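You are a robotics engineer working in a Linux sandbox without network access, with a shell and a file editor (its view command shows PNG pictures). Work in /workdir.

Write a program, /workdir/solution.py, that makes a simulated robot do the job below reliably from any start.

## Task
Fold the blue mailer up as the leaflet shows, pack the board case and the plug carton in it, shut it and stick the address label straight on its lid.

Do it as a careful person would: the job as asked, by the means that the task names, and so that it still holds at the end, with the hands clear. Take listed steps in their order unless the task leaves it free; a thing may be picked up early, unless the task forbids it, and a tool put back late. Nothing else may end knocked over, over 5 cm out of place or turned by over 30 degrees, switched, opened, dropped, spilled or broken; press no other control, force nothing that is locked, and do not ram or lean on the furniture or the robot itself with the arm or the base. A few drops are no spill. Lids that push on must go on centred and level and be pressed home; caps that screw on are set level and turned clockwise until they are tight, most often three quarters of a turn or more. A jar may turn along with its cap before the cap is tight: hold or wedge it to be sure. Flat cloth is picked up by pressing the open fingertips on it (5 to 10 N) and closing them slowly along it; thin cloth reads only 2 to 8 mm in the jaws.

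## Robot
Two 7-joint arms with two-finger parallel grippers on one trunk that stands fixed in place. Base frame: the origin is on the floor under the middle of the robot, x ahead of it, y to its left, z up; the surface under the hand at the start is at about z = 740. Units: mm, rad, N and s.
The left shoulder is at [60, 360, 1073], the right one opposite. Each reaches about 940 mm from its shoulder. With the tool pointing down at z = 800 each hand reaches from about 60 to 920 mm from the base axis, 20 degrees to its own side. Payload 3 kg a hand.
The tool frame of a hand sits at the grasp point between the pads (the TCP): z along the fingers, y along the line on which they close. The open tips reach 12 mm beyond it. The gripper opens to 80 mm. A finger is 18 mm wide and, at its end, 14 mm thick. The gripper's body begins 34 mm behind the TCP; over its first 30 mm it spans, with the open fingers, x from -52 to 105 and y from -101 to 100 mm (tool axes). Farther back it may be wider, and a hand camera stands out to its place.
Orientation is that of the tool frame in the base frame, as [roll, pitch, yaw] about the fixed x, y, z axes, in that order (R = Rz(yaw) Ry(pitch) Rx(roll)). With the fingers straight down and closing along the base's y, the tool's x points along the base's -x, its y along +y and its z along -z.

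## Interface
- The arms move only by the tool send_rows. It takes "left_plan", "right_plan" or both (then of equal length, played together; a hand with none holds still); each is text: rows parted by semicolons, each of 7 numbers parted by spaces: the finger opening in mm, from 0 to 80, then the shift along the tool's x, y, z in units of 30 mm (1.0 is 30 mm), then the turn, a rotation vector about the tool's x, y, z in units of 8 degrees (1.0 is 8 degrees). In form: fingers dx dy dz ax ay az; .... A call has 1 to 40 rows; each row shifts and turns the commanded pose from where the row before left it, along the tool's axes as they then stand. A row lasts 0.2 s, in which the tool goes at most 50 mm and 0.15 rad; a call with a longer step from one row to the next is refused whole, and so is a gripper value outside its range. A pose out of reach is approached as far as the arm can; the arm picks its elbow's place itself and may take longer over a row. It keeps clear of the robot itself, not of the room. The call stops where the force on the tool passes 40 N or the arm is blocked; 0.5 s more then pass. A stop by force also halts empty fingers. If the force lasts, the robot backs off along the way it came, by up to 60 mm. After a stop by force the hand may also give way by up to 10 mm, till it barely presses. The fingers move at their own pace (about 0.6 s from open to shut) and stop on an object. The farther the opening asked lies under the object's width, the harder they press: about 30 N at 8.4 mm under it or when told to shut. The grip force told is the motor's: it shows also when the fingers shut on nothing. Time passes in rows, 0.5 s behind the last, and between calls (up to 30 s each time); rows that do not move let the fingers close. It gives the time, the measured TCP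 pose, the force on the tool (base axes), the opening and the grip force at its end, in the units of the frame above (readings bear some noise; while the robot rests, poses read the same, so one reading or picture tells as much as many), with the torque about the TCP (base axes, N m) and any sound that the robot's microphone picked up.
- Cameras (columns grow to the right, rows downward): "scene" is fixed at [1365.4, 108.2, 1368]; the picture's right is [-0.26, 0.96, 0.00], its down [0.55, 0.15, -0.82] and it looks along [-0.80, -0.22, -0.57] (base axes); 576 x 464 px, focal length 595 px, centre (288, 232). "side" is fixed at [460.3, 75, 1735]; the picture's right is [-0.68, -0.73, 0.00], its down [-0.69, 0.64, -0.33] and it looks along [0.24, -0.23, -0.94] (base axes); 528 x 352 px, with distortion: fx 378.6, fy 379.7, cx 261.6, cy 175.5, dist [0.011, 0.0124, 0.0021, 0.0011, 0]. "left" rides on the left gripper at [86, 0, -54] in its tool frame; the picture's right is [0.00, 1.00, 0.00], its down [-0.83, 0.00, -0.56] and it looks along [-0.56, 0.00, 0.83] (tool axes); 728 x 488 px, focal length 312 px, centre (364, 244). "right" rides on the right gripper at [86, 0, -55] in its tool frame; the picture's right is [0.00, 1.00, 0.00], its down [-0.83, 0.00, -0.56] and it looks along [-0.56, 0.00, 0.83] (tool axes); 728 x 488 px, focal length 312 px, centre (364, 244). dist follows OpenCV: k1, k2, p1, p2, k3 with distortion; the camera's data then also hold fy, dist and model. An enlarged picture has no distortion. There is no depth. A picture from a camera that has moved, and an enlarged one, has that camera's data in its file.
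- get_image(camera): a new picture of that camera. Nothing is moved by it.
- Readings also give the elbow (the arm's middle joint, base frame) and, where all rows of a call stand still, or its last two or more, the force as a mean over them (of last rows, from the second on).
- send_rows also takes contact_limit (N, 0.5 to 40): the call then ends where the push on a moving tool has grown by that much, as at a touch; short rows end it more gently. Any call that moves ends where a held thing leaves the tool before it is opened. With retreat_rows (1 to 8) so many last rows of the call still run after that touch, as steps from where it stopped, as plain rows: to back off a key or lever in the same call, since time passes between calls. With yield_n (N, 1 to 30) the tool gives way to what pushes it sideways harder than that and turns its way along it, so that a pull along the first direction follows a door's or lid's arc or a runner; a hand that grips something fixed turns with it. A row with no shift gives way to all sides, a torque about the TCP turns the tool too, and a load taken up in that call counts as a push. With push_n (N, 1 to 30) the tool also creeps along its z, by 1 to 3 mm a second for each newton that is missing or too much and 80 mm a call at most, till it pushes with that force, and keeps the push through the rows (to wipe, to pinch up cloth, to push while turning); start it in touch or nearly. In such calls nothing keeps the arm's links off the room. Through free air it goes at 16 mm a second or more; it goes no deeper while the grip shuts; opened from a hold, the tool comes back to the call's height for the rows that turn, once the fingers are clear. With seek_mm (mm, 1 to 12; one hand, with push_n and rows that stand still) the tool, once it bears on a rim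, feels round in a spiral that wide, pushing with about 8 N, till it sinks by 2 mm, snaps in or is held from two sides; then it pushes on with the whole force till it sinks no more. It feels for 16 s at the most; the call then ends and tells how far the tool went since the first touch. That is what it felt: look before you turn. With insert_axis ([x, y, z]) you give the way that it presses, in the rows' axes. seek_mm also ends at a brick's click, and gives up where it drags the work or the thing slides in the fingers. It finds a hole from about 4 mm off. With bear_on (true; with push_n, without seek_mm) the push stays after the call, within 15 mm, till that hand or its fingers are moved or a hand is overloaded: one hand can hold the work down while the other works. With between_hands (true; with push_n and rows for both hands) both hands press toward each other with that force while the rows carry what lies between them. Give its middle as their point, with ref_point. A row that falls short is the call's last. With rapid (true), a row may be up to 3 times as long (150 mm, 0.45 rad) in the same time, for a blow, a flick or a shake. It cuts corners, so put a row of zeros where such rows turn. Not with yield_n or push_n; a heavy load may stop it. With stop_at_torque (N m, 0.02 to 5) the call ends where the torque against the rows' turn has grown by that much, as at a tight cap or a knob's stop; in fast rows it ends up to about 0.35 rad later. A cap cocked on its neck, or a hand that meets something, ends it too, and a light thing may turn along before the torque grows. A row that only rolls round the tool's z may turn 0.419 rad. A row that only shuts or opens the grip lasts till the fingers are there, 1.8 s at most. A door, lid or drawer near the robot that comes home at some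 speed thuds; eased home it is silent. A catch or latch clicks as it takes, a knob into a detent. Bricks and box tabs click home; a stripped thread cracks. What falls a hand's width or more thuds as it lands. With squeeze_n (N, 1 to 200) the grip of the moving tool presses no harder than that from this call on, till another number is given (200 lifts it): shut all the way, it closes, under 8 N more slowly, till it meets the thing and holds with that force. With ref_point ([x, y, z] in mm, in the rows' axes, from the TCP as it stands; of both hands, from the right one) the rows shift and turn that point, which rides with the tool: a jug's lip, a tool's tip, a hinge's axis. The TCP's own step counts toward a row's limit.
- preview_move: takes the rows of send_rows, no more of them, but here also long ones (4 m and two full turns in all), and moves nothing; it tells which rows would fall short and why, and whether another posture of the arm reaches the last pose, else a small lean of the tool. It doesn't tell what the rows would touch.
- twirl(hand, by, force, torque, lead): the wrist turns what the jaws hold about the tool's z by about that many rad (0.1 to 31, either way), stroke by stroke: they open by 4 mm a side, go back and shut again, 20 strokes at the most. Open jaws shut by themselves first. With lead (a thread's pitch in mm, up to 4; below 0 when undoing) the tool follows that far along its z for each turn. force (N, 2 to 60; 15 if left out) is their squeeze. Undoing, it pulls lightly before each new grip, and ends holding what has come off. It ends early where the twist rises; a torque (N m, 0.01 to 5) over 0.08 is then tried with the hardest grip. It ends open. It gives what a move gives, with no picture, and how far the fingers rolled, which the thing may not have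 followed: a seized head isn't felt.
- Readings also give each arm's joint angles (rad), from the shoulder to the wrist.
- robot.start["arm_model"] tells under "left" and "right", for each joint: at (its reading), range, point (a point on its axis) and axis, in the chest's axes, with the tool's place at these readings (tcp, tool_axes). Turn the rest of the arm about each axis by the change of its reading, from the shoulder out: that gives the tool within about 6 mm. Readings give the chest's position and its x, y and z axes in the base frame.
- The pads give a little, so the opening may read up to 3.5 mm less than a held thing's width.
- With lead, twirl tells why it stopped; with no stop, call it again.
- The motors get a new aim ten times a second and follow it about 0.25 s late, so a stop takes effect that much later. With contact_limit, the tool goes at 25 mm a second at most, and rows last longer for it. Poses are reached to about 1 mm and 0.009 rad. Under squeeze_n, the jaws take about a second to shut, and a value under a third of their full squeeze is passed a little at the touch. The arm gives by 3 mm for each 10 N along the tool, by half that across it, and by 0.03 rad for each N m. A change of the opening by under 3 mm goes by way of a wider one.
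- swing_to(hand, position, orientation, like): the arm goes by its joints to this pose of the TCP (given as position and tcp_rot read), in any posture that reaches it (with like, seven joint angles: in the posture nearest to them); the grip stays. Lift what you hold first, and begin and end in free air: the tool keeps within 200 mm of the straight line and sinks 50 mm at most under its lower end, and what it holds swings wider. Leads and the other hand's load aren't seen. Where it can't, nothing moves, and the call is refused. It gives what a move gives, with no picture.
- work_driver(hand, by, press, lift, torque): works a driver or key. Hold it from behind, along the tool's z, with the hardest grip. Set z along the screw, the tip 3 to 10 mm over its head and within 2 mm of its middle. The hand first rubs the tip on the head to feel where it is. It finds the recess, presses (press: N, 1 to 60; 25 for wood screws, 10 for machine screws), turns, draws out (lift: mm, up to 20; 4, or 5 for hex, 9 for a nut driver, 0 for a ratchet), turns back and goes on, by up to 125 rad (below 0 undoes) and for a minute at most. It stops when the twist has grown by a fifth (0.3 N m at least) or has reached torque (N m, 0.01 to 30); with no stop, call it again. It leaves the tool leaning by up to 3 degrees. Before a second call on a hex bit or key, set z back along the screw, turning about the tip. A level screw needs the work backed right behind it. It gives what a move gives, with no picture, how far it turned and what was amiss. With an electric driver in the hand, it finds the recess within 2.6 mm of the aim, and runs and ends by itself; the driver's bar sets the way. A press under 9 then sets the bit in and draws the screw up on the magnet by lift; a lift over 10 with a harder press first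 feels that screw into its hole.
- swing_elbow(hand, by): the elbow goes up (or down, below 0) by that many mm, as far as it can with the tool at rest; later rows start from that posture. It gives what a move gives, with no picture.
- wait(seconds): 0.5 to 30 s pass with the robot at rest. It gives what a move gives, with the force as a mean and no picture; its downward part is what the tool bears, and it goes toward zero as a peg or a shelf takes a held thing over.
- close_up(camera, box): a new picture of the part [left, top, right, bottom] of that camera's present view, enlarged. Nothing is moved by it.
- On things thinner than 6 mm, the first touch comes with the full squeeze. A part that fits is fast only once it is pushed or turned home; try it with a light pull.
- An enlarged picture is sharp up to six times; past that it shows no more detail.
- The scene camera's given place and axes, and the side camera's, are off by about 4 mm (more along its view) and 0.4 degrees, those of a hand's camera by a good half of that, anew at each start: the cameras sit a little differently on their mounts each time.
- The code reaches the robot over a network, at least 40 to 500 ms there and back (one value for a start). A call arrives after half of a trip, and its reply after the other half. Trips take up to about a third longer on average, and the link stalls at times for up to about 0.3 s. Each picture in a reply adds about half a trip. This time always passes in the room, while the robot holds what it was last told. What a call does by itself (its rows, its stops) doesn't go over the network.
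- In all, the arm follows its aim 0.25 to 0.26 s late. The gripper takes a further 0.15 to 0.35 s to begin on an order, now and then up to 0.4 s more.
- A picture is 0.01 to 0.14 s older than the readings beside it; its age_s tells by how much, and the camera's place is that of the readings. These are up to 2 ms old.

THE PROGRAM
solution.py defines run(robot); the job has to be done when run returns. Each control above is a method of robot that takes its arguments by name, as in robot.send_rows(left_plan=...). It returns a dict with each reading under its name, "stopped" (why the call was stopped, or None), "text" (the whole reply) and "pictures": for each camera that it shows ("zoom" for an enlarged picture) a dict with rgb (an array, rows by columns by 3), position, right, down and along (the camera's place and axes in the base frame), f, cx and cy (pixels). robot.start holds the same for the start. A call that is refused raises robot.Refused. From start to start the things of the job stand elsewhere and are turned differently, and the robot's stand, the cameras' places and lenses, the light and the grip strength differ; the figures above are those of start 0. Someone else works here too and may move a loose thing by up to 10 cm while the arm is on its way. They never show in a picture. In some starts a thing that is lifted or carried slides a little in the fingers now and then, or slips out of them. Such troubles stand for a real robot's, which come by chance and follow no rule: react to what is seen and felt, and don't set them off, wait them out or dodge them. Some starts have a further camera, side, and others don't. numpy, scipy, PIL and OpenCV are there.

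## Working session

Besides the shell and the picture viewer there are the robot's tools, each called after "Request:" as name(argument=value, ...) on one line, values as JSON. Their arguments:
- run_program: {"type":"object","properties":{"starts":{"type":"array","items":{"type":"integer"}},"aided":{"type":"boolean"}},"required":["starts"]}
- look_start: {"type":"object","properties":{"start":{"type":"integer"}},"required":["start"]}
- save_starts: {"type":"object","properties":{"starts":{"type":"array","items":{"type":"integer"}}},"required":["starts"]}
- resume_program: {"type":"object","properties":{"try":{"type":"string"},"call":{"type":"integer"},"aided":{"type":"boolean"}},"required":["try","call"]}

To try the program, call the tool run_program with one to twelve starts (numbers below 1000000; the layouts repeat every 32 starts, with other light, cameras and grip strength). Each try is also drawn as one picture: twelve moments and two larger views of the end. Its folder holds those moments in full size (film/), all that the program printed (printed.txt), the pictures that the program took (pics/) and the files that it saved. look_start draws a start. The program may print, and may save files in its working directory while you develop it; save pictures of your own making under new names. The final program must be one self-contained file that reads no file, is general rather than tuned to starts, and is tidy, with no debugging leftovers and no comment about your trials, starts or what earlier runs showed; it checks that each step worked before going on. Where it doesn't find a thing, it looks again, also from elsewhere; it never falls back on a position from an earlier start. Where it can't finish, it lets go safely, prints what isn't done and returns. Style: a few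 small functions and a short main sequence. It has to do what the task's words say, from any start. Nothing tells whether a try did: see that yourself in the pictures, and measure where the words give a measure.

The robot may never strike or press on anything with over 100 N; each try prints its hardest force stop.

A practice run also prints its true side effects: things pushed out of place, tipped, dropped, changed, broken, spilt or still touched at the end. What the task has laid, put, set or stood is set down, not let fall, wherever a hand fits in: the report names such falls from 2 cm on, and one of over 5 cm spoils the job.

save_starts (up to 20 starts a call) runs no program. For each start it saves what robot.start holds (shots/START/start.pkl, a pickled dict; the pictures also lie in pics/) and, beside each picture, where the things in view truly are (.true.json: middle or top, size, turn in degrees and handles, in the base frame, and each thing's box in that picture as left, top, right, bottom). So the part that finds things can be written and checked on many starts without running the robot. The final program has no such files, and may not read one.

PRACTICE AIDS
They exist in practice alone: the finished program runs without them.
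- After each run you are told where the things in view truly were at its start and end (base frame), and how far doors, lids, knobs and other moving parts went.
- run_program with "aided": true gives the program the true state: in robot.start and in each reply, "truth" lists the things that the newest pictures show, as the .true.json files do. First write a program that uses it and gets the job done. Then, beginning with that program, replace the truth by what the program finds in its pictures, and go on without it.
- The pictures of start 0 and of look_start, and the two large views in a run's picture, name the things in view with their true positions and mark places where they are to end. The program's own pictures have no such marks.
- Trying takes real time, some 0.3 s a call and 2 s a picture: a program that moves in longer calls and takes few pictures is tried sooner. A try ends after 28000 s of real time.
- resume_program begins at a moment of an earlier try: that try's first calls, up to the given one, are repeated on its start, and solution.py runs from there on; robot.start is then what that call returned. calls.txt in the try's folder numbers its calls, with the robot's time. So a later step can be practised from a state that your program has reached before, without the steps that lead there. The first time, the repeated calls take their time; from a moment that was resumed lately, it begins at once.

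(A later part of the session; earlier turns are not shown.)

```bash
cd /workdir; cat dev/eyes.py
```

```text
# ---------------------------------------------------------------- the mailer's shape
# Box frame: origin under the middle of the floor, y toward the front wall. Outlines are those of the flat blank.

def mirror(half):
    return half + [(-x, y) for x, y in half[::-1]]


PANELS = {      # name: the panel it hangs on, a point of its crease, the crease's direction, outline
    'floor': (None, (0, 0), (1, 0), mirror([(93.3, -56.3), (93.3, 56.3)])),
    'front': ('floor', (0, 56.3), (1, 0), mirror([(90, 56.3), (90, 114.5), (11, 114.5), (8, 107), (2, 104)])),
    'back': ('floor', (0, -56.3), (-1, 0), mirror([(89.6, -117), (89.6, -56.3)])),
    'lid': ('back', (0, -117), (-1, 0), mirror([(81.6, -226), (81.6, -117)])),
    'flap': ('lid', (0, -226), (-1, 0), mirror([(56, -276.4), (67, -273.7), (74.2, -265), (76.8, -253), (76.8, -226)]))}
for s in (1, -1):
    for name, parent, x, outline in (
            ('front ear', 'front', 90, [(90, 59), (141, 59), (141, 97.4), (116, 110.4), (90, 112)]),
            ('back ear', 'back', 90, [(90, -113), (116, -111.4), (141.3, -98.2), (141.3, -60), (90, -60)]),
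            ('wing', 'lid', 82, [(82, -217.8), (131, -199.8), (131, -164), (119.5, -144.7), (103.5, -127.2), (88, -118.6), (82, -118)]),
            ('side', 'floor', 93.3, [(93.3, -57.5), (152.4, -57.5), (152.4, 57.5), (93.3, 57.5)]),
            ('rim', ('side', s), 152.4, [(152.4, -53.4), (158.5, -53.4), (158.5, 53.4), (152.4, 53.4)]),
            ('lining', ('rim', s), 158.5, [(158.5, -53.4), (214.5, -50.5), (214.5, 50.5), (158.5, 53.4)])):
        PANELS[name, s] = (parent, (s * x, 0), (0, -s), [(s * x, y) for x, y in outline[::s]])
CARD = 3.0
CAMERA_DOUBT = {'scene': vec(5, 5, 9, .4, .4, .4), 'left': vec(3, 3, 3, .3, .3, .3), 'right': vec(3, 3, 3, .3, .3, .3)}


def trace(outline):
    """Points along a counterclockwise outline, each with its direction."""
    points, tangents = [], []
    for a, b in zip(outline, np.roll(outline, -1, 0)):
        n = int(np.linalg.norm(b - a) / 5) + 1
        points += [(*(a + (b - a) * (k + .5) / n), CARD / 2) for k in range(n)]
        tangents += [(*(b - a) / np.linalg.norm(b - a), 0)] * n
    return np.array(points), np.array(tangents)


TRACES = {name: trace(np.array(panel[3], float)) for name, panel in PANELS.items()}
CUTS = np.cumsum([len(points) for points, _ in TRACES.values()])[:-1]


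def outlines(shape):
    """Points on all panels' outlines, with tangents and face normals, for the given place and crease angles."""
    placed, parts = {None: (rot('z', shape['yaw']), vec(shape['x'], shape['y'], TABLE))}, []
    for name, (parent, point, axis, _) in PANELS.items():
        turn, point = cv2.Rodrigues(np.radians(shape.get(name, 0)) * vec(*axis, 0))[0], vec(*point, CARD / 2)
        R, t = placed[parent]
        R, t = placed[name] = R @ turn, t + R @ (point - turn @ point)
        points, tangents = TRACES[name]
        parts.append((points @ R.T + t, tangents @ R.T, np.tile(R[:, 2], (len(points), 1))))
    return [np.vstack(column) for column in zip(*parts)]


# ---------------------------------------------------------------- pictures

class View:
    """A picture with its camera; fix corrects the camera's place (mm) and axes (degrees)."""

    def __init__(self, camera, picture, fix=np.zeros(6)):
        self.camera, self.picture = camera, picture
        self.rgb = picture['rgb'].astype(np.float32)
        self.correct(fix)
        r, g, b = cv2.split(cv2.GaussianBlur(self.rgb, (0, 0), .8))
        self.tint = b - r
        self.blue = ((b > 1.45 * r + 8) & (b > 1.05 * g + 4)).astype(np.float32)
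        self.small = self.blue[2::5, 2::5] > 0

    def correct(self, fix):
        axes = np.array([self.picture[k] for k in ('right', 'down', 'along')], float)
        self.origin = self.picture['position'] + fix[:3] @ axes
        self.axes = cv2.Rodrigues(np.radians(fix[3:]))[0] @ axes

    def project(self, points):
        q = (points - self.origin) @ self.axes.T
        return self.picture['f'] * q[..., :2] / np.maximum(q[..., 2:], 2) + (self.picture['cx'] - .5, self.picture['cy'] - .5)

    def shows(self, uv):
        return ((uv >= 0) & (uv <= np.array(self.blue.shape[::-1]) - 1)).all(-1)

    def faces(self, points, normals):
        """The outlines moved to the card's faces that are turned to the camera."""
        return points + CARD / 2 * normals * np.sign(((self.origin - points) * normals).sum(1, keepdims=True))

    def silhouette(self, points, scale=1):
        mask = np.zeros(self.blue[scale // 2::scale, scale // 2::scale].shape, np.uint8)
        uv = np.clip((self.project(points) - scale // 2) / scale, -9000, 9000)
        for polygon in np.split(np.int32(16 * uv), CUTS):
            cv2.fillPoly(mask, [polygon], 1, shift=4)
        return mask

    def edges(self, shape, reach):
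        """Looks across the expected silhouette, up to reach mm, for the place where blue ends.
        Gives the points tried, and for those found their numbers, image points, normals and tolerances."""
        points, tangents, normals = outlines(shape)
        points = self.faces(points, normals)
        uv = self.project(points)
        along = self.project(points + tangents) - uv
        out = along[:, ::-1] * (1, -1) / (np.linalg.norm(along, axis=1, keepdims=True) + 1e-9)
        out *= np.sign((out * (self.project(points + np.cross(tangents, normals)) - uv)).sum(1, keepdims=True))
        depth = (points - self.origin) @ self.axes[2]
        scale = self.picture['f'] / np.maximum(depth, 30)
        mask = self.silhouette(points).astype(np.float32)
        i = np.flatnonzero((depth > 30) & self.shows(uv - 5 * out) & self.shows(uv + 5 * out) & (pick(mask, uv - 3 * out) > .5)
                           & (pick(mask, uv + 2 * out) + pick(mask, uv + (2 + scale[:, None] * 1.5) * out) < .5))
        if not len(i):
            return 0, i, uv[i], out[i], scale[i]
        offsets = np.linspace(-1, 1, 41) * (reach * scale[i, None] + 2)

        def across(image, shift):
            return pick(image, uv[i, None] + (offsets + shift)[..., None] * out[i, None])
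        drop = (across(self.tint, -.7) - across(self.tint, .7)) * (across(self.blue, -3) > .6) * (across(self.blue, 2.5) < .4)
        best = np.argmax(drop * np.hanning(61)[10:51], 1)
        rows, near = np.arange(len(i)), np.abs(offsets - offsets[np.arange(len(i)), best, None]) < 1.5
        shift = (offsets * drop * near).sum(1) / ((drop * near).sum(1) + 1e-9)
        found = drop[rows, best] > 3
        return len(i), i[found], (uv[i] + shift[:, None] * out[i])[found], out[i][found], np.hypot(.4, .4 * scale[i])[found]


def pick(image, uv):
    grid = np.float32(uv).reshape(len(uv), -1, 2)
    return cv2.remap(image, grid, None, cv2.INTER_LINEAR).reshape(uv.shape[:-1] + image.shape[2:])


def mismatch(views, shape):
    """How badly the shape's silhouette covers the blue. Blue that is missing counts less: an arm may hide it."""
    points, cost = outlines(shape)[0], 0
    for view in views:
        drawn = view.silhouette(points, 5) > 0
        cost += ((view.small & ~drawn).sum() + .4 * (drawn & ~view.small).sum()) / max(view.small.sum(), 400)
    return cost


def descend(cost, start, steps, scales=(4, 2, 1, .5, .25)):
    """Changes one value at a time, in ever smaller steps, while the cost falls."""
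    best, lowest = start, cost(start)
    for scale in scales:
        for _ in range(8):
            before = lowest
            for key, sign in itertools.product(steps, (1, -1)):
                trial = {**best, key: best[key] + sign * scale * steps[key]}
                if (c := cost(trial)) < lowest:
                    best, lowest = trial, c
            if lowest == before:
                break
    return best


def rough_fit(views, shape, doubt):
    return descend(lambda s: mismatch(views, s) + .004 * sum(abs(s[k] - shape[k]) / doubt[k] for k in doubt), shape, doubt)


def fine_fit(views, shape, doubt, fixes=None, reaches=(8, 4, 2)):
    """Fits the shape, and with fixes also the cameras, to the blue's edges. Gives it and the share of edges that agree."""
    keys, cameras = list(doubt), list(fixes or ())
    spread = np.concatenate([[doubt[k] for k in keys]] + [CAMERA_DOUBT[c] for c in cameras])

    def unpack(z):
        z = z * spread
        for camera, fix in zip(cameras, z[len(keys):].reshape(-1, 6)):
            fixes[camera] = fix
            for view in views:
                if view.camera == camera:
                    view.correct(fix)
        return {**shape, **{k: shape[k] + dz for k, dz in zip(keys, z)}}

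    def errors(z):
        points, _, normals = outlines(unpack(z))
        return np.concatenate([((view.project(view.faces(points[i], normals[i])) - uv) * out).sum(1) / tolerance
                               for view, (_, i, uv, out, tolerance) in zip(views, found)])
    z = np.zeros(len(spread))
    for reach in reaches:
        found = [view.edges(unpack(z), reach) for view in views]
        z = least_squares(lambda z: np.r_[errors(z), 3 * z], z, loss='cauchy', f_scale=reach / 2, max_nfev=8).x
    return unpack(z), (np.abs(errors(z)) < 2.5).sum() / max(sum(f[0] for f in found), 150)


def from_above(view, image, middle, half, grain):
    """An image of the view, redrawn on the level plane through middle; also gives each pixel's place."""
    x, y = np.meshgrid(*[np.arange(-half, half + 1, grain)] * 2)
    places = middle + np.dstack([x, y, 0 * x])
    return pick(image, view.project(places)), places


def flat_guesses(views):
    """Places for the flat blank, all round the middle of the largest patch of blue."""
    blue, places = max((from_above(v, v.blue, vec(550, 0, TABLE), 700, 5) for v in views), key=lambda found: found[0].sum())
    _, _, stats, middles = cv2.connectedComponentsWithStats(cv2.blur(blue, (3, 3)).round().astype(np.uint8))
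    if len(stats) < 2:
        return []
    u, v = middles[1 + stats[1:, 4].argmax()].astype(int)
    return [dict(x=places[v, u, 0] - 48 * sin(a), y=places[v, u, 1] + 48 * cos(a), yaw=a) for a in range(-180, 180, 8)]


def table_edge(views, label):
    """The table's edge that the label points to, as a frame abreast of the label. The table is redder than the floor."""
    def step(angle, distances):
        frame, total = Frame(label.o, label.yaw + angle), 0
        line = np.dstack(np.meshgrid(np.arange(-60, 600, 8.), distances, 0)[:3])
        for view, warmth in zip(views, warmths):
            inner, outer = (view.project(frame.out(line + (0, d, 0))) for d in (-7, 7))
            clear = view.shows(inner) & view.shows(outer) & (pick(view.blue, inner) + pick(view.blue, outer) == 0)
            total += (np.clip(pick(warmth, inner) - pick(warmth, outer), -.02, .02) * clear).sum(1)
        return cv2.blur(total, (1, 5)).max(), angle, distances[cv2.blur(total, (1, 5)).argmax()]
    warmths = [(c[..., 0] - c[..., 1]) / (c.sum(2) + 30) for c in (cv2.blur(v.rgb, (3, 3)) for v in views)]
    _, angle, distance = max(step(a, np.arange(150, 450, 2.)) for a in range(-40, 41))
    return Frame(Frame(label.o, label.yaw + angle).out((0, distance, 0)), label.yaw + angle)


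# ---------------------------------------------------------------- the printed things

WOOD, BLUE, BLACK, WHITE, GREY = (135, 125, 100), (45, 80, 130), (38, 40, 42), (205, 205, 185), (150, 150, 135)
PRINTS = {      # name: height of its top, and its patches from the lowest up as half width, y from, y to, colour
    'board case': (17, [(38, -27, 27, BLACK), (29.7, -17, 17, (180, 165, 40)), (21, -14, 0, GREY)]),
    'plug carton': (16, [(31.5, -19.7, 19.7, WHITE), (31.5, 8, 19.7, (55, 130, 65))]),
    'address label': (0, [(33, -42, 42, WHITE), (23, 12, 28, (110, 110, 100))])}
FEEDER = 75.0
CONTRAST = np.float32([[.33, .33, .33], [2, -2, 0], [.5, .5, -1]])      # brightness, red to green, yellow to blue


def paint(name, points, ground):
    """The colours that the thing shows at points of its own frame. The label's barcode end overhangs its dark feeder."""
    colours = np.full(points.shape, ground, np.float32)
    for half, low, high, colour in [(60, -100, 18, BLACK)] * (name == 'address label' and ground == WOOD) + PRINTS[name][1]:
        colours[(np.abs(points[..., 0]) <= half) & (points[..., 1] >= low) & (points[..., 1] <= high)] = colour
    return cv2.transform(colours, CONTRAST)


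def match(view, name, middle, within, ground):
    """The best place for the thing's print in a view, on the level plane through middle; gives likeness and frame."""
    half, _, high, _ = PRINTS[name][1][0]
    size = 4 * int(max(half, high) / 4 + 3)
    detail = view.picture['f'] / np.linalg.norm(middle - view.origin)
    image = cv2.transform(cv2.GaussianBlur(view.rgb, (0, 0), detail), CONTRAST)
    picture, places = from_above(view, image, middle, within + size, 4)
    square, guesses = from_above(view, image, np.zeros(3), size, 4)[1], []
    for yaw in range(-180, 180, 15):
        scores = cv2.matchTemplate(picture, paint(name, square @ rot('z', yaw), ground), cv2.TM_CCOEFF_NORMED)
        _, score, _, (u, v) = cv2.minMaxLoc(scores)
        guesses.append((score, yaw, *places[v + size // 4, u + size // 4, :2]))
    points = np.dstack(np.meshgrid(np.arange(-half - 6, half + 6.1, .5), np.arange(-high - 6, high + 6.1, .5), 0))
    colours, points = cv2.GaussianBlur(paint(name, points, ground), (0, 0), 2.5)[::3, ::3].copy(), points[::3, ::3].copy()

    def likeness(s):
        seen = pick(image, view.project(Frame((s['x'], s['y'], middle[2]), s['yaw']).out(points)))
        return cv2.matchTemplate(seen, colours, cv2.TM_CCOEFF_NORMED)[0, 0]
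    fits = [descend(lambda s: -likeness(s), dict(x=x, y=y, yaw=yaw), dict(x=.7, y=.7, yaw=1)) for _, yaw, x, y in sorted(guesses)[-2:]]
    best = max(fits, key=likeness)
    return likeness(best), Frame((best['x'], best['y'], TABLE), best['yaw'])


class Eyes:
    """The three cameras, and what is known of the mailer's place and crease angles."""

    def __init__(self, robot):
        self.robot, self.shape = robot, {}
        self.table = self.label = self.corner = None
        self.fixes = {camera: np.zeros(6) for camera in CAMERA_DOUBT}

    def look(self):
        return [View(c, self.robot.get_image(camera=c)['pictures'][c], fix) for c, fix in self.fixes.items()]

    def find_blank(self, views):
        """Finds the flat blank, and sets the cameras right by its outline."""
        guesses, doubt = flat_guesses(views), dict(x=8, y=8, yaw=3)
        if not guesses:
            return False
        guess = rough_fit(views, min(guesses, key=lambda s: mismatch(views, s)), doubt)
        shape, agreement = fine_fit(views, guess, doubt, self.fixes, (14, 8, 4, 2))
        self.shape = {**dict.fromkeys(PANELS, 0.), **shape}
        return agreement > .7

    def find_mailer(self, views, expected):
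        """Finds the mailer where it is expected, else anywhere near. The creases named may have any angle."""
        shape = {**self.shape, **expected}
        doubt = {'front': 3, 'back': 3, 'lid': 2, 'flap': 3, **dict.fromkeys(expected, 10), 'x': 5, 'y': 5, 'yaw': 2}
        fits = [fine_fit(views, rough_fit(views, shape, doubt), doubt)]
        if fits[0][1] < .6:
            shifts = itertools.product(range(-120, 121, 20), range(-120, 121, 20), (-20, 0, 20))
            moved = min(({**shape, 'x': shape['x'] + x, 'y': shape['y'] + y, 'yaw': shape['yaw'] + a} for x, y, a in shifts),
                        key=lambda s: mismatch(views, s))
            fits.append(fine_fit(views, rough_fit(views, moved, doubt), doubt))
        best, agreement = max(fits, key=lambda fit: fit[1])
        self.shape = best if agreement > .4 else shape
        return agreement > .4

    def box(self, side=1):
        return Frame((self.shape['x'], self.shape['y'], TABLE), self.shape['yaw'], side)

    def find(self, views, name, near, within, ground=WOOD):
        """The frame of a printed thing that lies at the height of near, or None."""
        likeness, frame = max((match(v, name, near + PRINTS[name][0] * UP, within, ground) for v in views), key=lambda m: m[0])
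        return frame if likeness > .72 else None
```

```bash
cd /workdir; cat dev/job.py
```

```text
HINGE_X, HINGE_Y, HINGE_Z = 93.3, 56.3, 1.5
LID = 60.3          # height of the shut lid
CARRY = 92          # height of the fingertips with an item that is to pass over the walls
STILL = ((),) * 3
OUTWARD = {'left': 1, 'right': -1}


def stand(arms, hand):
    """Lowers the fingertips until they just touch the table, or to its level where they are past its edge."""
    x, y, _ = arms.goal(hand)
    for z in (.5, -.3, -1.1, -1.9):
        arms.go(hand, ((x, y, z),), *STILL, step=3)
        if arms.force(hand)[2] > 1.6:
            return arms.go(hand, ((x, y, z + (arms.force(hand)[2] - .5) * GIVE[2]),))
    arms.go(hand, ((x, y, z + .5 - arms.tip(hand)[2] + arms.off[hand][2]),), *STILL)


def press(arms, hand, gap, force):
    """Presses down on what lies about gap below the fingertips."""
    arms.go(hand, (arms.goal(hand) - (gap + 1 + force * GIVE[2]) * UP,), *STILL, step=4)
    arms.bear(hand, force * UP, axes=(.6, .6, 1), tolerance=3)


def nudge(arms, hand, out, push):
    """Creeps inward until an edge pushes back, apart from the drag of the table under the fingertips."""
    for _ in range(10):
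        f = arms.force(hand)
        missing = push + np.clip(f[2], 0, 4) - f @ out
        if missing < 1:
            return True
        arms.go(hand, (arms.goal(hand) - .5 * missing * out + max(0, f[2] - 1.5) * GIVE * UP,), (), ())
    return False


def lift_edge(arms, hand, out, radius, push, angle, lean=0.0):
    """Raises a flat panel by rubbing its edge upward. The hand stands on the table 5 mm outside the edge.
    The first stroke only leaves the edge standing clear of the table; the second takes it higher up the finger."""
    foot, R = arms.goal(hand), arms.facing(hand)

    def arc(rest, a, slack=0.0):
        tip = Rotation.from_rotvec(np.cross(UP, out) * lean * max(0, a - 15), degrees=True).as_matrix()
        turn = radius * ((cos(a) - cos(rest)) * out + (sin(a) - sin(rest)) * UP)
        return corner + turn + FINGER * tip @ out + slack * out, tip @ R
    for rest, top in ((0, 29), (4, angle)):
        arms.go(hand, (foot - 6 * out,), *STILL, step=3)
        need(nudge(arms, hand, out, push), 'the finger does not feel the edge')
        corner = arms.goal(hand) - FINGER * out
        arms.go(hand, *[arc(rest, a) for a in np.linspace(rest, top, int(top / 4))], step=12)
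        if not rest:
            arms.go(hand, *[arc(0, 29 - 3 * k, k) for k in range(1, 8)], (foot + 3 * UP + 3 * out, R), (foot,), step=12)


def stance(arms, holder, worker):
    """Where along the front wall the worker goes, and the holder's pose on the blank for a given y, z and lean."""
    x, xs, tilt, spread = 55, (0, -20, -5), 0, 70
    if radius(holder, arms.frame.o) > 790:
        x, xs, tilt, spread = 25, (-120, -38, -55), 12, 0
    elif arms.frame.into(SHOULDER[worker])[1] < 0:
        x, xs = -55, (20, 20, 15)
    return x, lambda y, z, lean: ((np.interp(y, (-200, -80, -32), xs), y, z + tilt / 5), tool(-90, lean, tilt), spread)


def crease_back(arms, holder, worker):
    """The holder keeps the back wall down while the worker lifts the blank's front, which then stays in the air."""
    x, hold = stance(arms, holder, worker)
    arms.move({worker: [((x, 134, 8),), *STILL], holder: [hold(-74, 12, 22), *STILL]})
    stand(arms, worker)
    press(arms, holder, 6.5, 16)
    lift_edge(arms, worker, vec(0, 1, 0), 170.8, 5, 84, lean=.4)
    arms.go(worker, ((x, 60, 150),), ((x, 140, 120),), ((x, 150, 60), tool(180, -10, 34)))


def raise_front(arms, holder, worker, gap):
    """The worker goes under the front wall's edge, at the height gap, and swings it over while the holder presses the floor down."""
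    def finger(y, z):
        return vec(x, y, z) + FINGER * vec(0, cos(34), -sin(34)), tool(180, -10, 34)

    def behind(a):
        r = np.interp(a, (45, 110, 150), (52, 45, 43))
        return finger(HINGE_Y + r * cos(a), HINGE_Z + r * sin(a))
    x, hold = stance(arms, holder, worker)
    arms.move({holder: [hold(-80, 30, 22), hold(-80, 100, 14), hold(8, 100, 14), hold(8, 56, 14)],
               worker: [finger(130, gap + 2), finger(92, gap)]}, step=20)
    arms.move({holder: [hold(10, 26, 14), hold(12, 10, 14), *STILL], worker: [finger(92, 42), behind(44)]}, step=4)
    press(arms, holder, 5.5, 18)
    arms.go(worker, *[behind(a) for a in range(50, 96, 5)], (), behind(70), behind(44), step=6)
    arms.go(holder, hold(12, 12, 14), hold(-32, 12, 8), *STILL, step=10)
    press(arms, holder, 8, 22)
    arms.go(worker, *[behind(a) for a in range(50, 156, 5)], *STILL, step=6)
    arms.robot.wait(seconds=20)
    arms.go(worker, *[behind(a) for a in range(140, 59, -10)], ((x, 125, 90),))
    arms.go(holder, hold(-28, 30, 0), hold(-28, 200, 0), hold(-200, 260, 0))


def pinch_front(arms, hand, x, lean, z):
    R = tool(180, lean)
    arms.go(hand, ((x - 66 * sin(lean), 68, z + 66), R, 46), ((x, 66, z),), *STILL)
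    arms.go(hand, ((x, HINGE_Y, z), R, 0), *STILL)
    need(arms.grips(hand, 3.5), 'the front wall is not between the fingers')


def let_go(arms, hand, facing=None):
    """Opens the fingers, takes the palm forward from the lid, and draws back along the tool."""
    p, R = arms.goal(hand) + (0, 11, 0), arms.facing(hand) if facing is None else facing
    arms.go(hand, (None, None, 46), *STILL, *STILL, (p, R), (p - 70 * R[:, 2],))


def raise_back(arms, holder, worker, start, x, side, lean, tilt):
    """The holder presses on a side panel while the worker swings the lid, and with it the back wall, forward."""
    def behind(a):
        R = tool(-90, np.interp(a, (40, 90, 125, 160), (0, 42, 42, 22)), side * np.interp(a, (90, 125), (1, .7)))
        r = np.interp(a, (40, 90, 125, 150), (219, 194, 74, 66))
        touch = vec(x, -HINGE_Y - r * cos(a), HINGE_Z + r * sin(a))
        return touch + 10 * R[:, 0] + np.interp(a, (40, 90), (26, 0)) * R[:, 2], R
    arms.move({holder: [((-196, 48, 150), tool(188, lean, tilt), 0), ((-196, 28, 16),), *STILL],
               worker: [((x, -266, 200), tool(-90, 0, side), 0), (behind(start - 3)[0] - (0, 6, 0), behind(start - 3)[1])]})
    press(arms, holder, 12 - tilt / 5 - lean / 10, 20)
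    arms.go(worker, *[behind(a) for a in np.linspace(start - 3, 90, 12)], step=20)
    arms.go(worker, *[behind(a) for a in np.linspace(92, 125, 8)], step=20)
    arms.go(worker, *[behind(a) for a in range(128, 150, 3)], *STILL)
    for a in (152, 155, 158, 161, 164):
        arms.go(worker, behind(a), *STILL)
        if arms.force(worker)[2] > 25:
            break
    arms.robot.wait(seconds=25)
    arms.go(worker, *[behind(a) for a in np.linspace(150, 110, 6)], ((x, -140, 150),), ((2 * x, -200, 260), tool(-90, 0, side)), step=25)
    arms.go(holder, ((-196, 32, 60),), ((-170, 70, 120), tool(180, lean - 3)))


def slide(arms, hand, target):
    """Slides the box, held by a wall, to the target frame; a half turn is made clockwise."""
    p, R, start = arms.goal(hand), arms.facing(hand), arms.frame
    turn = wrap(target.yaw - start.yaw + 36) - 36
    frames = [Frame(start.o + k * (target.o - start.o), start.yaw + k * turn, start.side) for k in np.linspace(0, 1, 10)]
    arms.frame = end = frames[-1]
    arms.go(hand, *[(end.into(f.out(p)), end.tool_into(f.tool_out(R))) for f in frames], *STILL, step=15, turn=5)


def forward(arms, hand):
    """How far a hand leans toward the box's front; an arm that comes from behind has to clear the upright lid."""
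    return 23 if arms.frame.into(SHOULDER[hand])[1] < 0 else 14


def fold_ears(arms, hand):
    back = [((125, -34, 30), tool(-5, 31, -7), 78), ((125, -17, 33), tool(5, 35, 0), 78), ((116, -9, 35), tool(25, 31, 5), 68),
            ((102, -2, 35), tool(41, 26, 14), 59), ((83, 2, 32), tool(57, 22, 21), 52),
            ((60, -2, 31), tool(73, 23, 23), 48), ((44, -11, 31), tool(84, 24, 24), 48),
            ((31, -25, 30), tool(94, 25, 25), 48)]
    arms.go(hand, ((190, -100, 150), tool(0, 33, -12), 0), ((170, -114, 50),), ((118, -114, 40),), *STILL, step=25)
    arms.go(hand, (None, None, 80), *STILL, ((118, -102, 40),), *STILL, step=5)
    arms.go(hand, ((170, -110, 46),), ((185, -70, 90),), ((170, -36, 50), *back[0][1:]), ((155, -36, 34),), *STILL, step=20)
    arms.go(hand, back[0], *STILL, step=10)
    for b in back[1:]:
        arms.go(hand, b, (), (), step=8, turn=5)
    arms.robot.wait(seconds=4)
    arms.go(hand, *back[-2:3:-1], ((105, 0, 45),), ((135, 10, 110),), ((165, 85, 90), tool(90, forward(arms, hand) - 3), 80), step=15)

    def front(a):
        return vec(90 + 47 + 36 * cos(a), HINGE_Y - 36 * sin(a), 30),
    arms.go(hand, front(-60), *STILL)
    arms.go(hand, *[front(a) for a in range(-40, 121, 10)], *STILL, step=5)
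    arms.robot.wait(seconds=4)
    arms.go(hand, *[front(a) for a in range(110, 20, -15)], ((175, 30, 90),), ((185, 40, 130), tool(50, 10)), *STILL)


def raise_side(arms, holder, worker):
    """The holder tips the box, so that the worker gets a finger under the side panel's edge and swings it up."""
    def corner(x, z, side, less=13, g=0):
        R = tool(90, lean - less, side)
        return vec(x, 6, z) + (FINGER + g / 2) * R[:, 1], R, g
    p, R = arms.goal(holder), arms.facing(holder)
    pivot, tip, lean = vec(-110, 0, 0), rot('y', -9), forward(arms, worker)
    arms.move({holder: [(pivot + tip @ (arms.tip(holder) - pivot), tip @ R)]}, turn=3)
    arms.move({worker: [corner(222, 110, 22), corner(220, 28, 22), *STILL]})
    arms.go(worker, corner(204, 28, 22), *STILL, step=5)
    arms.move({holder: [(p, R)], worker: [corner(195, 28, 22)]}, step=3, turn=3)
    arms.go(worker, corner(184, 46, 24), corner(171, 60, 26), corner(158, 70, 26), *STILL, step=6)
    arms.go(worker, corner(136, 80, 26), corner(115, 85, 25), corner(93, 88, 22), *STILL, step=6)
    arms.go(worker, corner(72, 95, 18, 13, 35), corner(52, 88, 15, 8, 70), *STILL, step=5)
    arms.go(worker, corner(42, 76, 14, 3, 70), corner(38, 66, 12, 0, 70), *STILL, step=5)


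def straddle(arms, hand):
    lean = forward(arms, hand)
    arms.go(hand, ((88, 6, 47), tool(90, lean, 8)), *STILL, step=4)
    for x, z, side, g in ((77, 47, 4, 46), (80, 39, 0, 37), (83, 34, 0, 28)):
        arms.go(hand, ((x, 6, z), tool(90, lean, side), g), *STILL, step=4)


def lock_side(arms, hand):
    """Pinches the double wall together, rocking it so that the tabs pass over the floor, and presses them home."""
    arms.clicks = 0
    for x, side, g in ((84, -6, 24), (86, -6, 17), (87, 0, 14), (88, 6, 11), (89, 12, 6), (90, 0, 6),
                       (90, 0, 0), (91, -5, 0), (90, 10, 0), (91, 0, 0)):
        if g or arms.clicks < 2:
            arms.go(hand, ((x, 6, 33), tool(90, forward(arms, hand), side), g), *STILL, step=4, turn=3)
    arms.go(hand, (None, None, 40), *STILL, ((90, 34, 100),), (None, None, 0), *STILL, ((86, 6, 72),), *STILL)
    for z in range(66, 50, -2):
        arms.go(hand, ((86, 6, z),), *STILL)
        if arms.force(hand)[2] > 15:
            break
    arms.go(hand, ((86, 20, 110),), ((170, 50, 150), tool(60, forward(arms, hand) - 3), 60), *STILL)


def pinch_side(arms, hand, lean):
    arms.go(hand, ((89, 40, 110), tool(90, lean), 40), ((89, 20, 42),), *STILL)
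    arms.go(hand, (None, None, 0), *STILL)
    need(arms.grips(hand, 10), 'the side wall is not between the fingers')


def radius(hand, p):
    return np.linalg.norm((p - SHOULDER[hand])[:2])


def reaching(hand, p, z, tilt):
    """Pose with the closed fingers' lowest corner over a far point; the tool leans toward the shoulder no more than it must."""
    heading, r = bearing(p - SHOULDER[hand]), radius(hand, p)
    R = tool(heading, -np.interp(r, (762, 792, 832, 872, 891), (8, 12, 25, 38, 46)), tilt)
    touch = vec(*p[:2], z) - np.clip(r - 891, 0, 20) * vec(cos(heading), sin(heading), 0)
    return touch + R[:, :2] @ (vec(6, 11) * np.clip(10 * R[2, :2], -1, 1)), R, 0


def draw_nearer(arms, hand, spot, end, tilt):
    """Presses on an item, behind its middle so that it does not tip, and drags it as long as the finger stays on top."""
    length, z = np.linalg.norm(end - spot), 15
    way = np.linspace(spot, end, 2 + int(length / 45)) + 5 * (spot - end) / length
    arms.go(hand, reaching(hand, way[0], 28, tilt), *STILL)
    for k, p in enumerate(way):
        arms.go(hand, reaching(hand, p, z, tilt), *STILL, step=10 if k else 4)
        arms.bear(hand, 6 * UP, axes=UP, tolerance=1.5)
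        z += arms.goal(hand)[2] - reaching(hand, p, z, tilt)[0][2]
        if arms.force(hand)[2] < 2:
            break
    arms.go(hand, reaching(hand, p, 110, tilt), *STILL)


def above(hand, item, z):
    """Pose from which the jaws close across an item, with the camera on the shoulder's side."""
    back = bearing(SHOULDER[hand] - item.o)
    heading = back + wrap(item.yaw - back, 180)
    return vec(item.o[0] + 7 * cos(heading), item.o[1] + 7 * sin(heading), z), tool(heading, 4), 80


def take(arms, hand, item):
    arms.go(hand, above(hand, item, 30), *STILL)
    need(not arms.go(hand, above(hand, item, 6), *STILL, step=8, contact_limit=10), 'the fingers have met something')
    arms.go(hand, (None, None, 0), *STILL)
    need(arms.width(hand) > 30, 'the fingers have shut on nothing')
    arms.go(hand, above(hand, item, CARRY)[:2], *STILL, step=20)


def put_in(arms, hand, x, width):
    arms.go(hand, ((x, 10, CARRY),), ((x, 6, 80),), *STILL, step=30)
    for z in (26, *range(20, 8, -2)):
        if arms.grips(hand, width) and arms.force(hand)[2] < 3:
            arms.go(hand, ((x, 6, z),), *STILL, step=10)
    arms.go(hand, (None, None, width + 9), *STILL)
    arms.go(hand, ((x, 12, 75),), ((x, 16, 100), None, 80), *STILL)


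def fold_wing(arms, hand):
    """With the hand level, the front finger swings the wing round, and the jaws then pinch it flat on the lid."""
    def front_finger(a, g):
        r, corner = (np.interp(a, (0, 90), (38, 44)), FINGER) if a <= 90 else (30, 0)
        return vec(85 + r * cos(a) + 1.5 * sin(a), -54 + r * sin(a) - 1.5 * cos(a) - corner - g / 2, 118), tool(0, 70), g
    arms.go(hand, ((215, -60, 150), tool(0, 35), 36), ((175, -110, 145), tool(0, 50)), ((150, -108, 128), tool(0, 70)), front_finger(-20, 36), *STILL)
    arms.go(hand, *[front_finger(a, 36) for a in range(-10, 91, 10)], *STILL, step=6)
    for a, g in ((105, 35), (120, 31), (135, 26), (150, 20), (165, 13)):
        arms.go(hand, front_finger(a, g), *STILL, step=5)
    arms.go(hand, ((55, -52, 118), None, 0), *STILL)
    arms.robot.wait(seconds=10)
    arms.go(hand, front_finger(130, 34), *STILL, front_finger(100, 40), ((130, -45, 125),), ((165, -40, 135), tool(0, 60)), ((215, -20, 150), tool(0, 30)), step=15)


def flap_point(lid, flap, r):
    """A point on the tuck flap's outer face, r from its crease, and that face's normal."""
    a = lid + flap
    normal = vec(0, -cos(a), sin(a))
    return vec(-28, -55.3 + 109 * sin(lid) + r * sin(a), 61.2 + 109 * cos(lid) + r * cos(a)) + 1.5 * normal, normal


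def on_flap(lid, flap, r, lean=14, side=-12):
    """Pose in which the closed fingertips' rounded edge bears on the tuck flap."""
    (touch, normal), R = flap_point(lid, flap, r), tool(90, lean, side)
    return touch + 4 * normal - 5 * np.sign(normal @ -R[:, 0]) * R[:, 0] + 4 * R[:, 2], R, 0


def under_flap(lid, flap, lean):
    """Pose in which the flap's free edge rests against the side of the closed fingers."""
    R = tool(90, lean, -12)
    return flap_point(lid, flap, 50)[0] + 9 * R[:, 0] + 10 * R[:, 2], R, 0


def hold_wall_down(arms, hand):
    """Keeps the slanted fingertips on the side wall's top; they push inward too, so as not to slip off it."""
    if arms.force(hand)[2] < 15 or np.linalg.norm(arms.tip(hand) - (93, 0, 62)) > 8:
        arms.go(hand, ((150, 0, 120), tool(0, 38), 70), ((93, 0, 72),), *STILL)
        arms.go(hand, ((92, 0, 54),), *STILL, step=4)
    arms.bear(hand, vec(7, 0, 26), axes=(.6, .6, 1), tolerance=3)


def swing_lid(arms, hand, start):
    arms.go(hand, ((-200, 30, 260), tool(120), 0), ((-150, -60, 260), tool(90, 0, -25)), ((-30, -95, 250),), on_flap(start - 8, 0, 36, 0, -25), *STILL)
    arms.go(hand, *[on_flap(a, 0, 38, 0, -25) for a in np.arange(start, 79, 6)], on_flap(82, 0, 42, 12), *STILL, step=15)


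def crease_flap(arms, hand):
    """Bends the flap down over the front wall, then pushes its free edge up and in."""
    arms.go(hand, *[on_flap(88, a, 42, 12) for a in (0, 12, 24, 36, 46)], *STILL, step=4)
    for clear in range(1, 12, 2):
        p, R, _ = under_flap(87, 52, 11)
        arms.go(hand, (p + (0, clear, 0), R), *STILL, step=4)
        if arms.force(hand)[2] < 7:
            break
    for lid, flap, lean in ((80, 70, 12), (70, 86, 14), (62, 92, 16), (56, 98, 18), (50, 112, 20), (46, 124, 22)):
        arms.go(hand, under_flap(lid, flap, lean), *STILL, step=5)
    arms.robot.wait(seconds=6)
    arms.go(hand, under_flap(51, 100, 18), under_flap(53, 80, 14), under_flap(53, 60, 14), ((-28, 105, 115),), ((-40, 80, 140),), *STILL, step=8)


def tuck_flap(arms, hand, more):
    """Bends the flap in and draws the lid down by it, until its edge is behind the front wall."""
    arms.go(hand, ((-40, 100, 160), tool(90, 14, -12), 0), ((-40, 80, 140),))
    for lid, flap in ((53, 55), (54, 75), (54, 90), (54, 105), (54, 120), (60, 122), (66, 121), (69, 117), (71, 112)):
        arms.go(hand, on_flap(lid, flap + more * (flap > 115), 29), *STILL, step=5)
    arms.go(hand, ((-28, 100, 70),), ((-28, 105, 115),), ((-40, 80, 140),), *STILL, step=10)


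def press_lid(arms, holder, worker):
    arms.go(holder, ((110, 0, 90),), ((230, -20, 150),))
    arms.go(worker, ((0, 26, 140), tool(90, 4)), ((0, 26, 100),), *STILL, step=15)
    for z in (80, 68, 62, 59, 57, 55):
        arms.go(worker, ((0, 34, z),), *STILL, step=5)
        if arms.force(worker)[2] > 12:
            break
    arms.go(worker, ((0, 40, 140),), ((-200, 40, 150), tool(150), 80), *STILL)


def peel_label(arms, hand):
    """Pinches the label's overhanging end and lifts it off the feeder."""
    arms.go(hand, ((0, 62, 96), None, 26), ((0, 56, 80),), *STILL)
    arms.go(hand, ((0, 42, 77),), ((0, 30, 77),), *STILL, step=8)
    arms.go(hand, ((0, 30, 79), None, 14), *STILL, ((0, 30, 84), None, 0), *STILL)
    arms.go(hand, ((0, 27, 100),), ((0, 22, 120),), ((0, 16, 140),), ((0, 16, 165),), step=6)


def lay_label(arms, holder, worker, x):
    """Lays the label down from its far end on; the worker holds it while the holder's finger slips out from under it."""
    def held(a):
        return (x, -43 + 71 * cos(a), LID + 71 * sin(a)), tool(180, 0, 50)
    arms.go(holder, (vec(0, 0, 40) + held(45)[0], held(45)[1]), *STILL)
    arms.go(holder, held(45), *STILL, step=5)
    arms.go(holder, *[held(a) for a in (38, 31, 24, 17, 11)], *STILL, step=3)
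    arms.go(worker, ((x + 170, -70, 130), tool(-40, 36), 0), ((x + 45, -50, 95), tool(-55, 40)), ((x + 8, -26, LID + 14),), *STILL)
    press(arms, worker, 10, 6)
    p, R = arms.goal(holder), arms.facing(holder)
    arms.go(holder, (p - 6 * R[:, 1], R, 12), *STILL)
    arms.go(holder, (p - 6 * R[:, 1] + vec(0, 45, 0),), *STILL, step=4)
    arms.go(holder, ((x - 20, 80, 120),), ((-150, 40, 140), tool(150, -12, 40)), ((-210, -20, 150), tool(150)), ((-230, -20, 150), tool(170, 20)), turn=6)


def rub_label(arms, hand, x):
    arms.go(hand, (arms.goal(hand) + 15 * UP,), ((x, -32, LID + 12), tool(-90)))
    for y in (-32, -16, 0, 16, 32):
        for g in (0, 32):
            arms.go(hand, ((x, y, LID + 7), None, g), (), ((x, y, LID + 2),), ((x, y, LID - 2.5),), *STILL)
            arms.go(hand, ((x, y, LID + 7),))
    arms.go(hand, ((x, 20, 130),), ((170, 20, 160), tool(0, 0), 80), *STILL)
```

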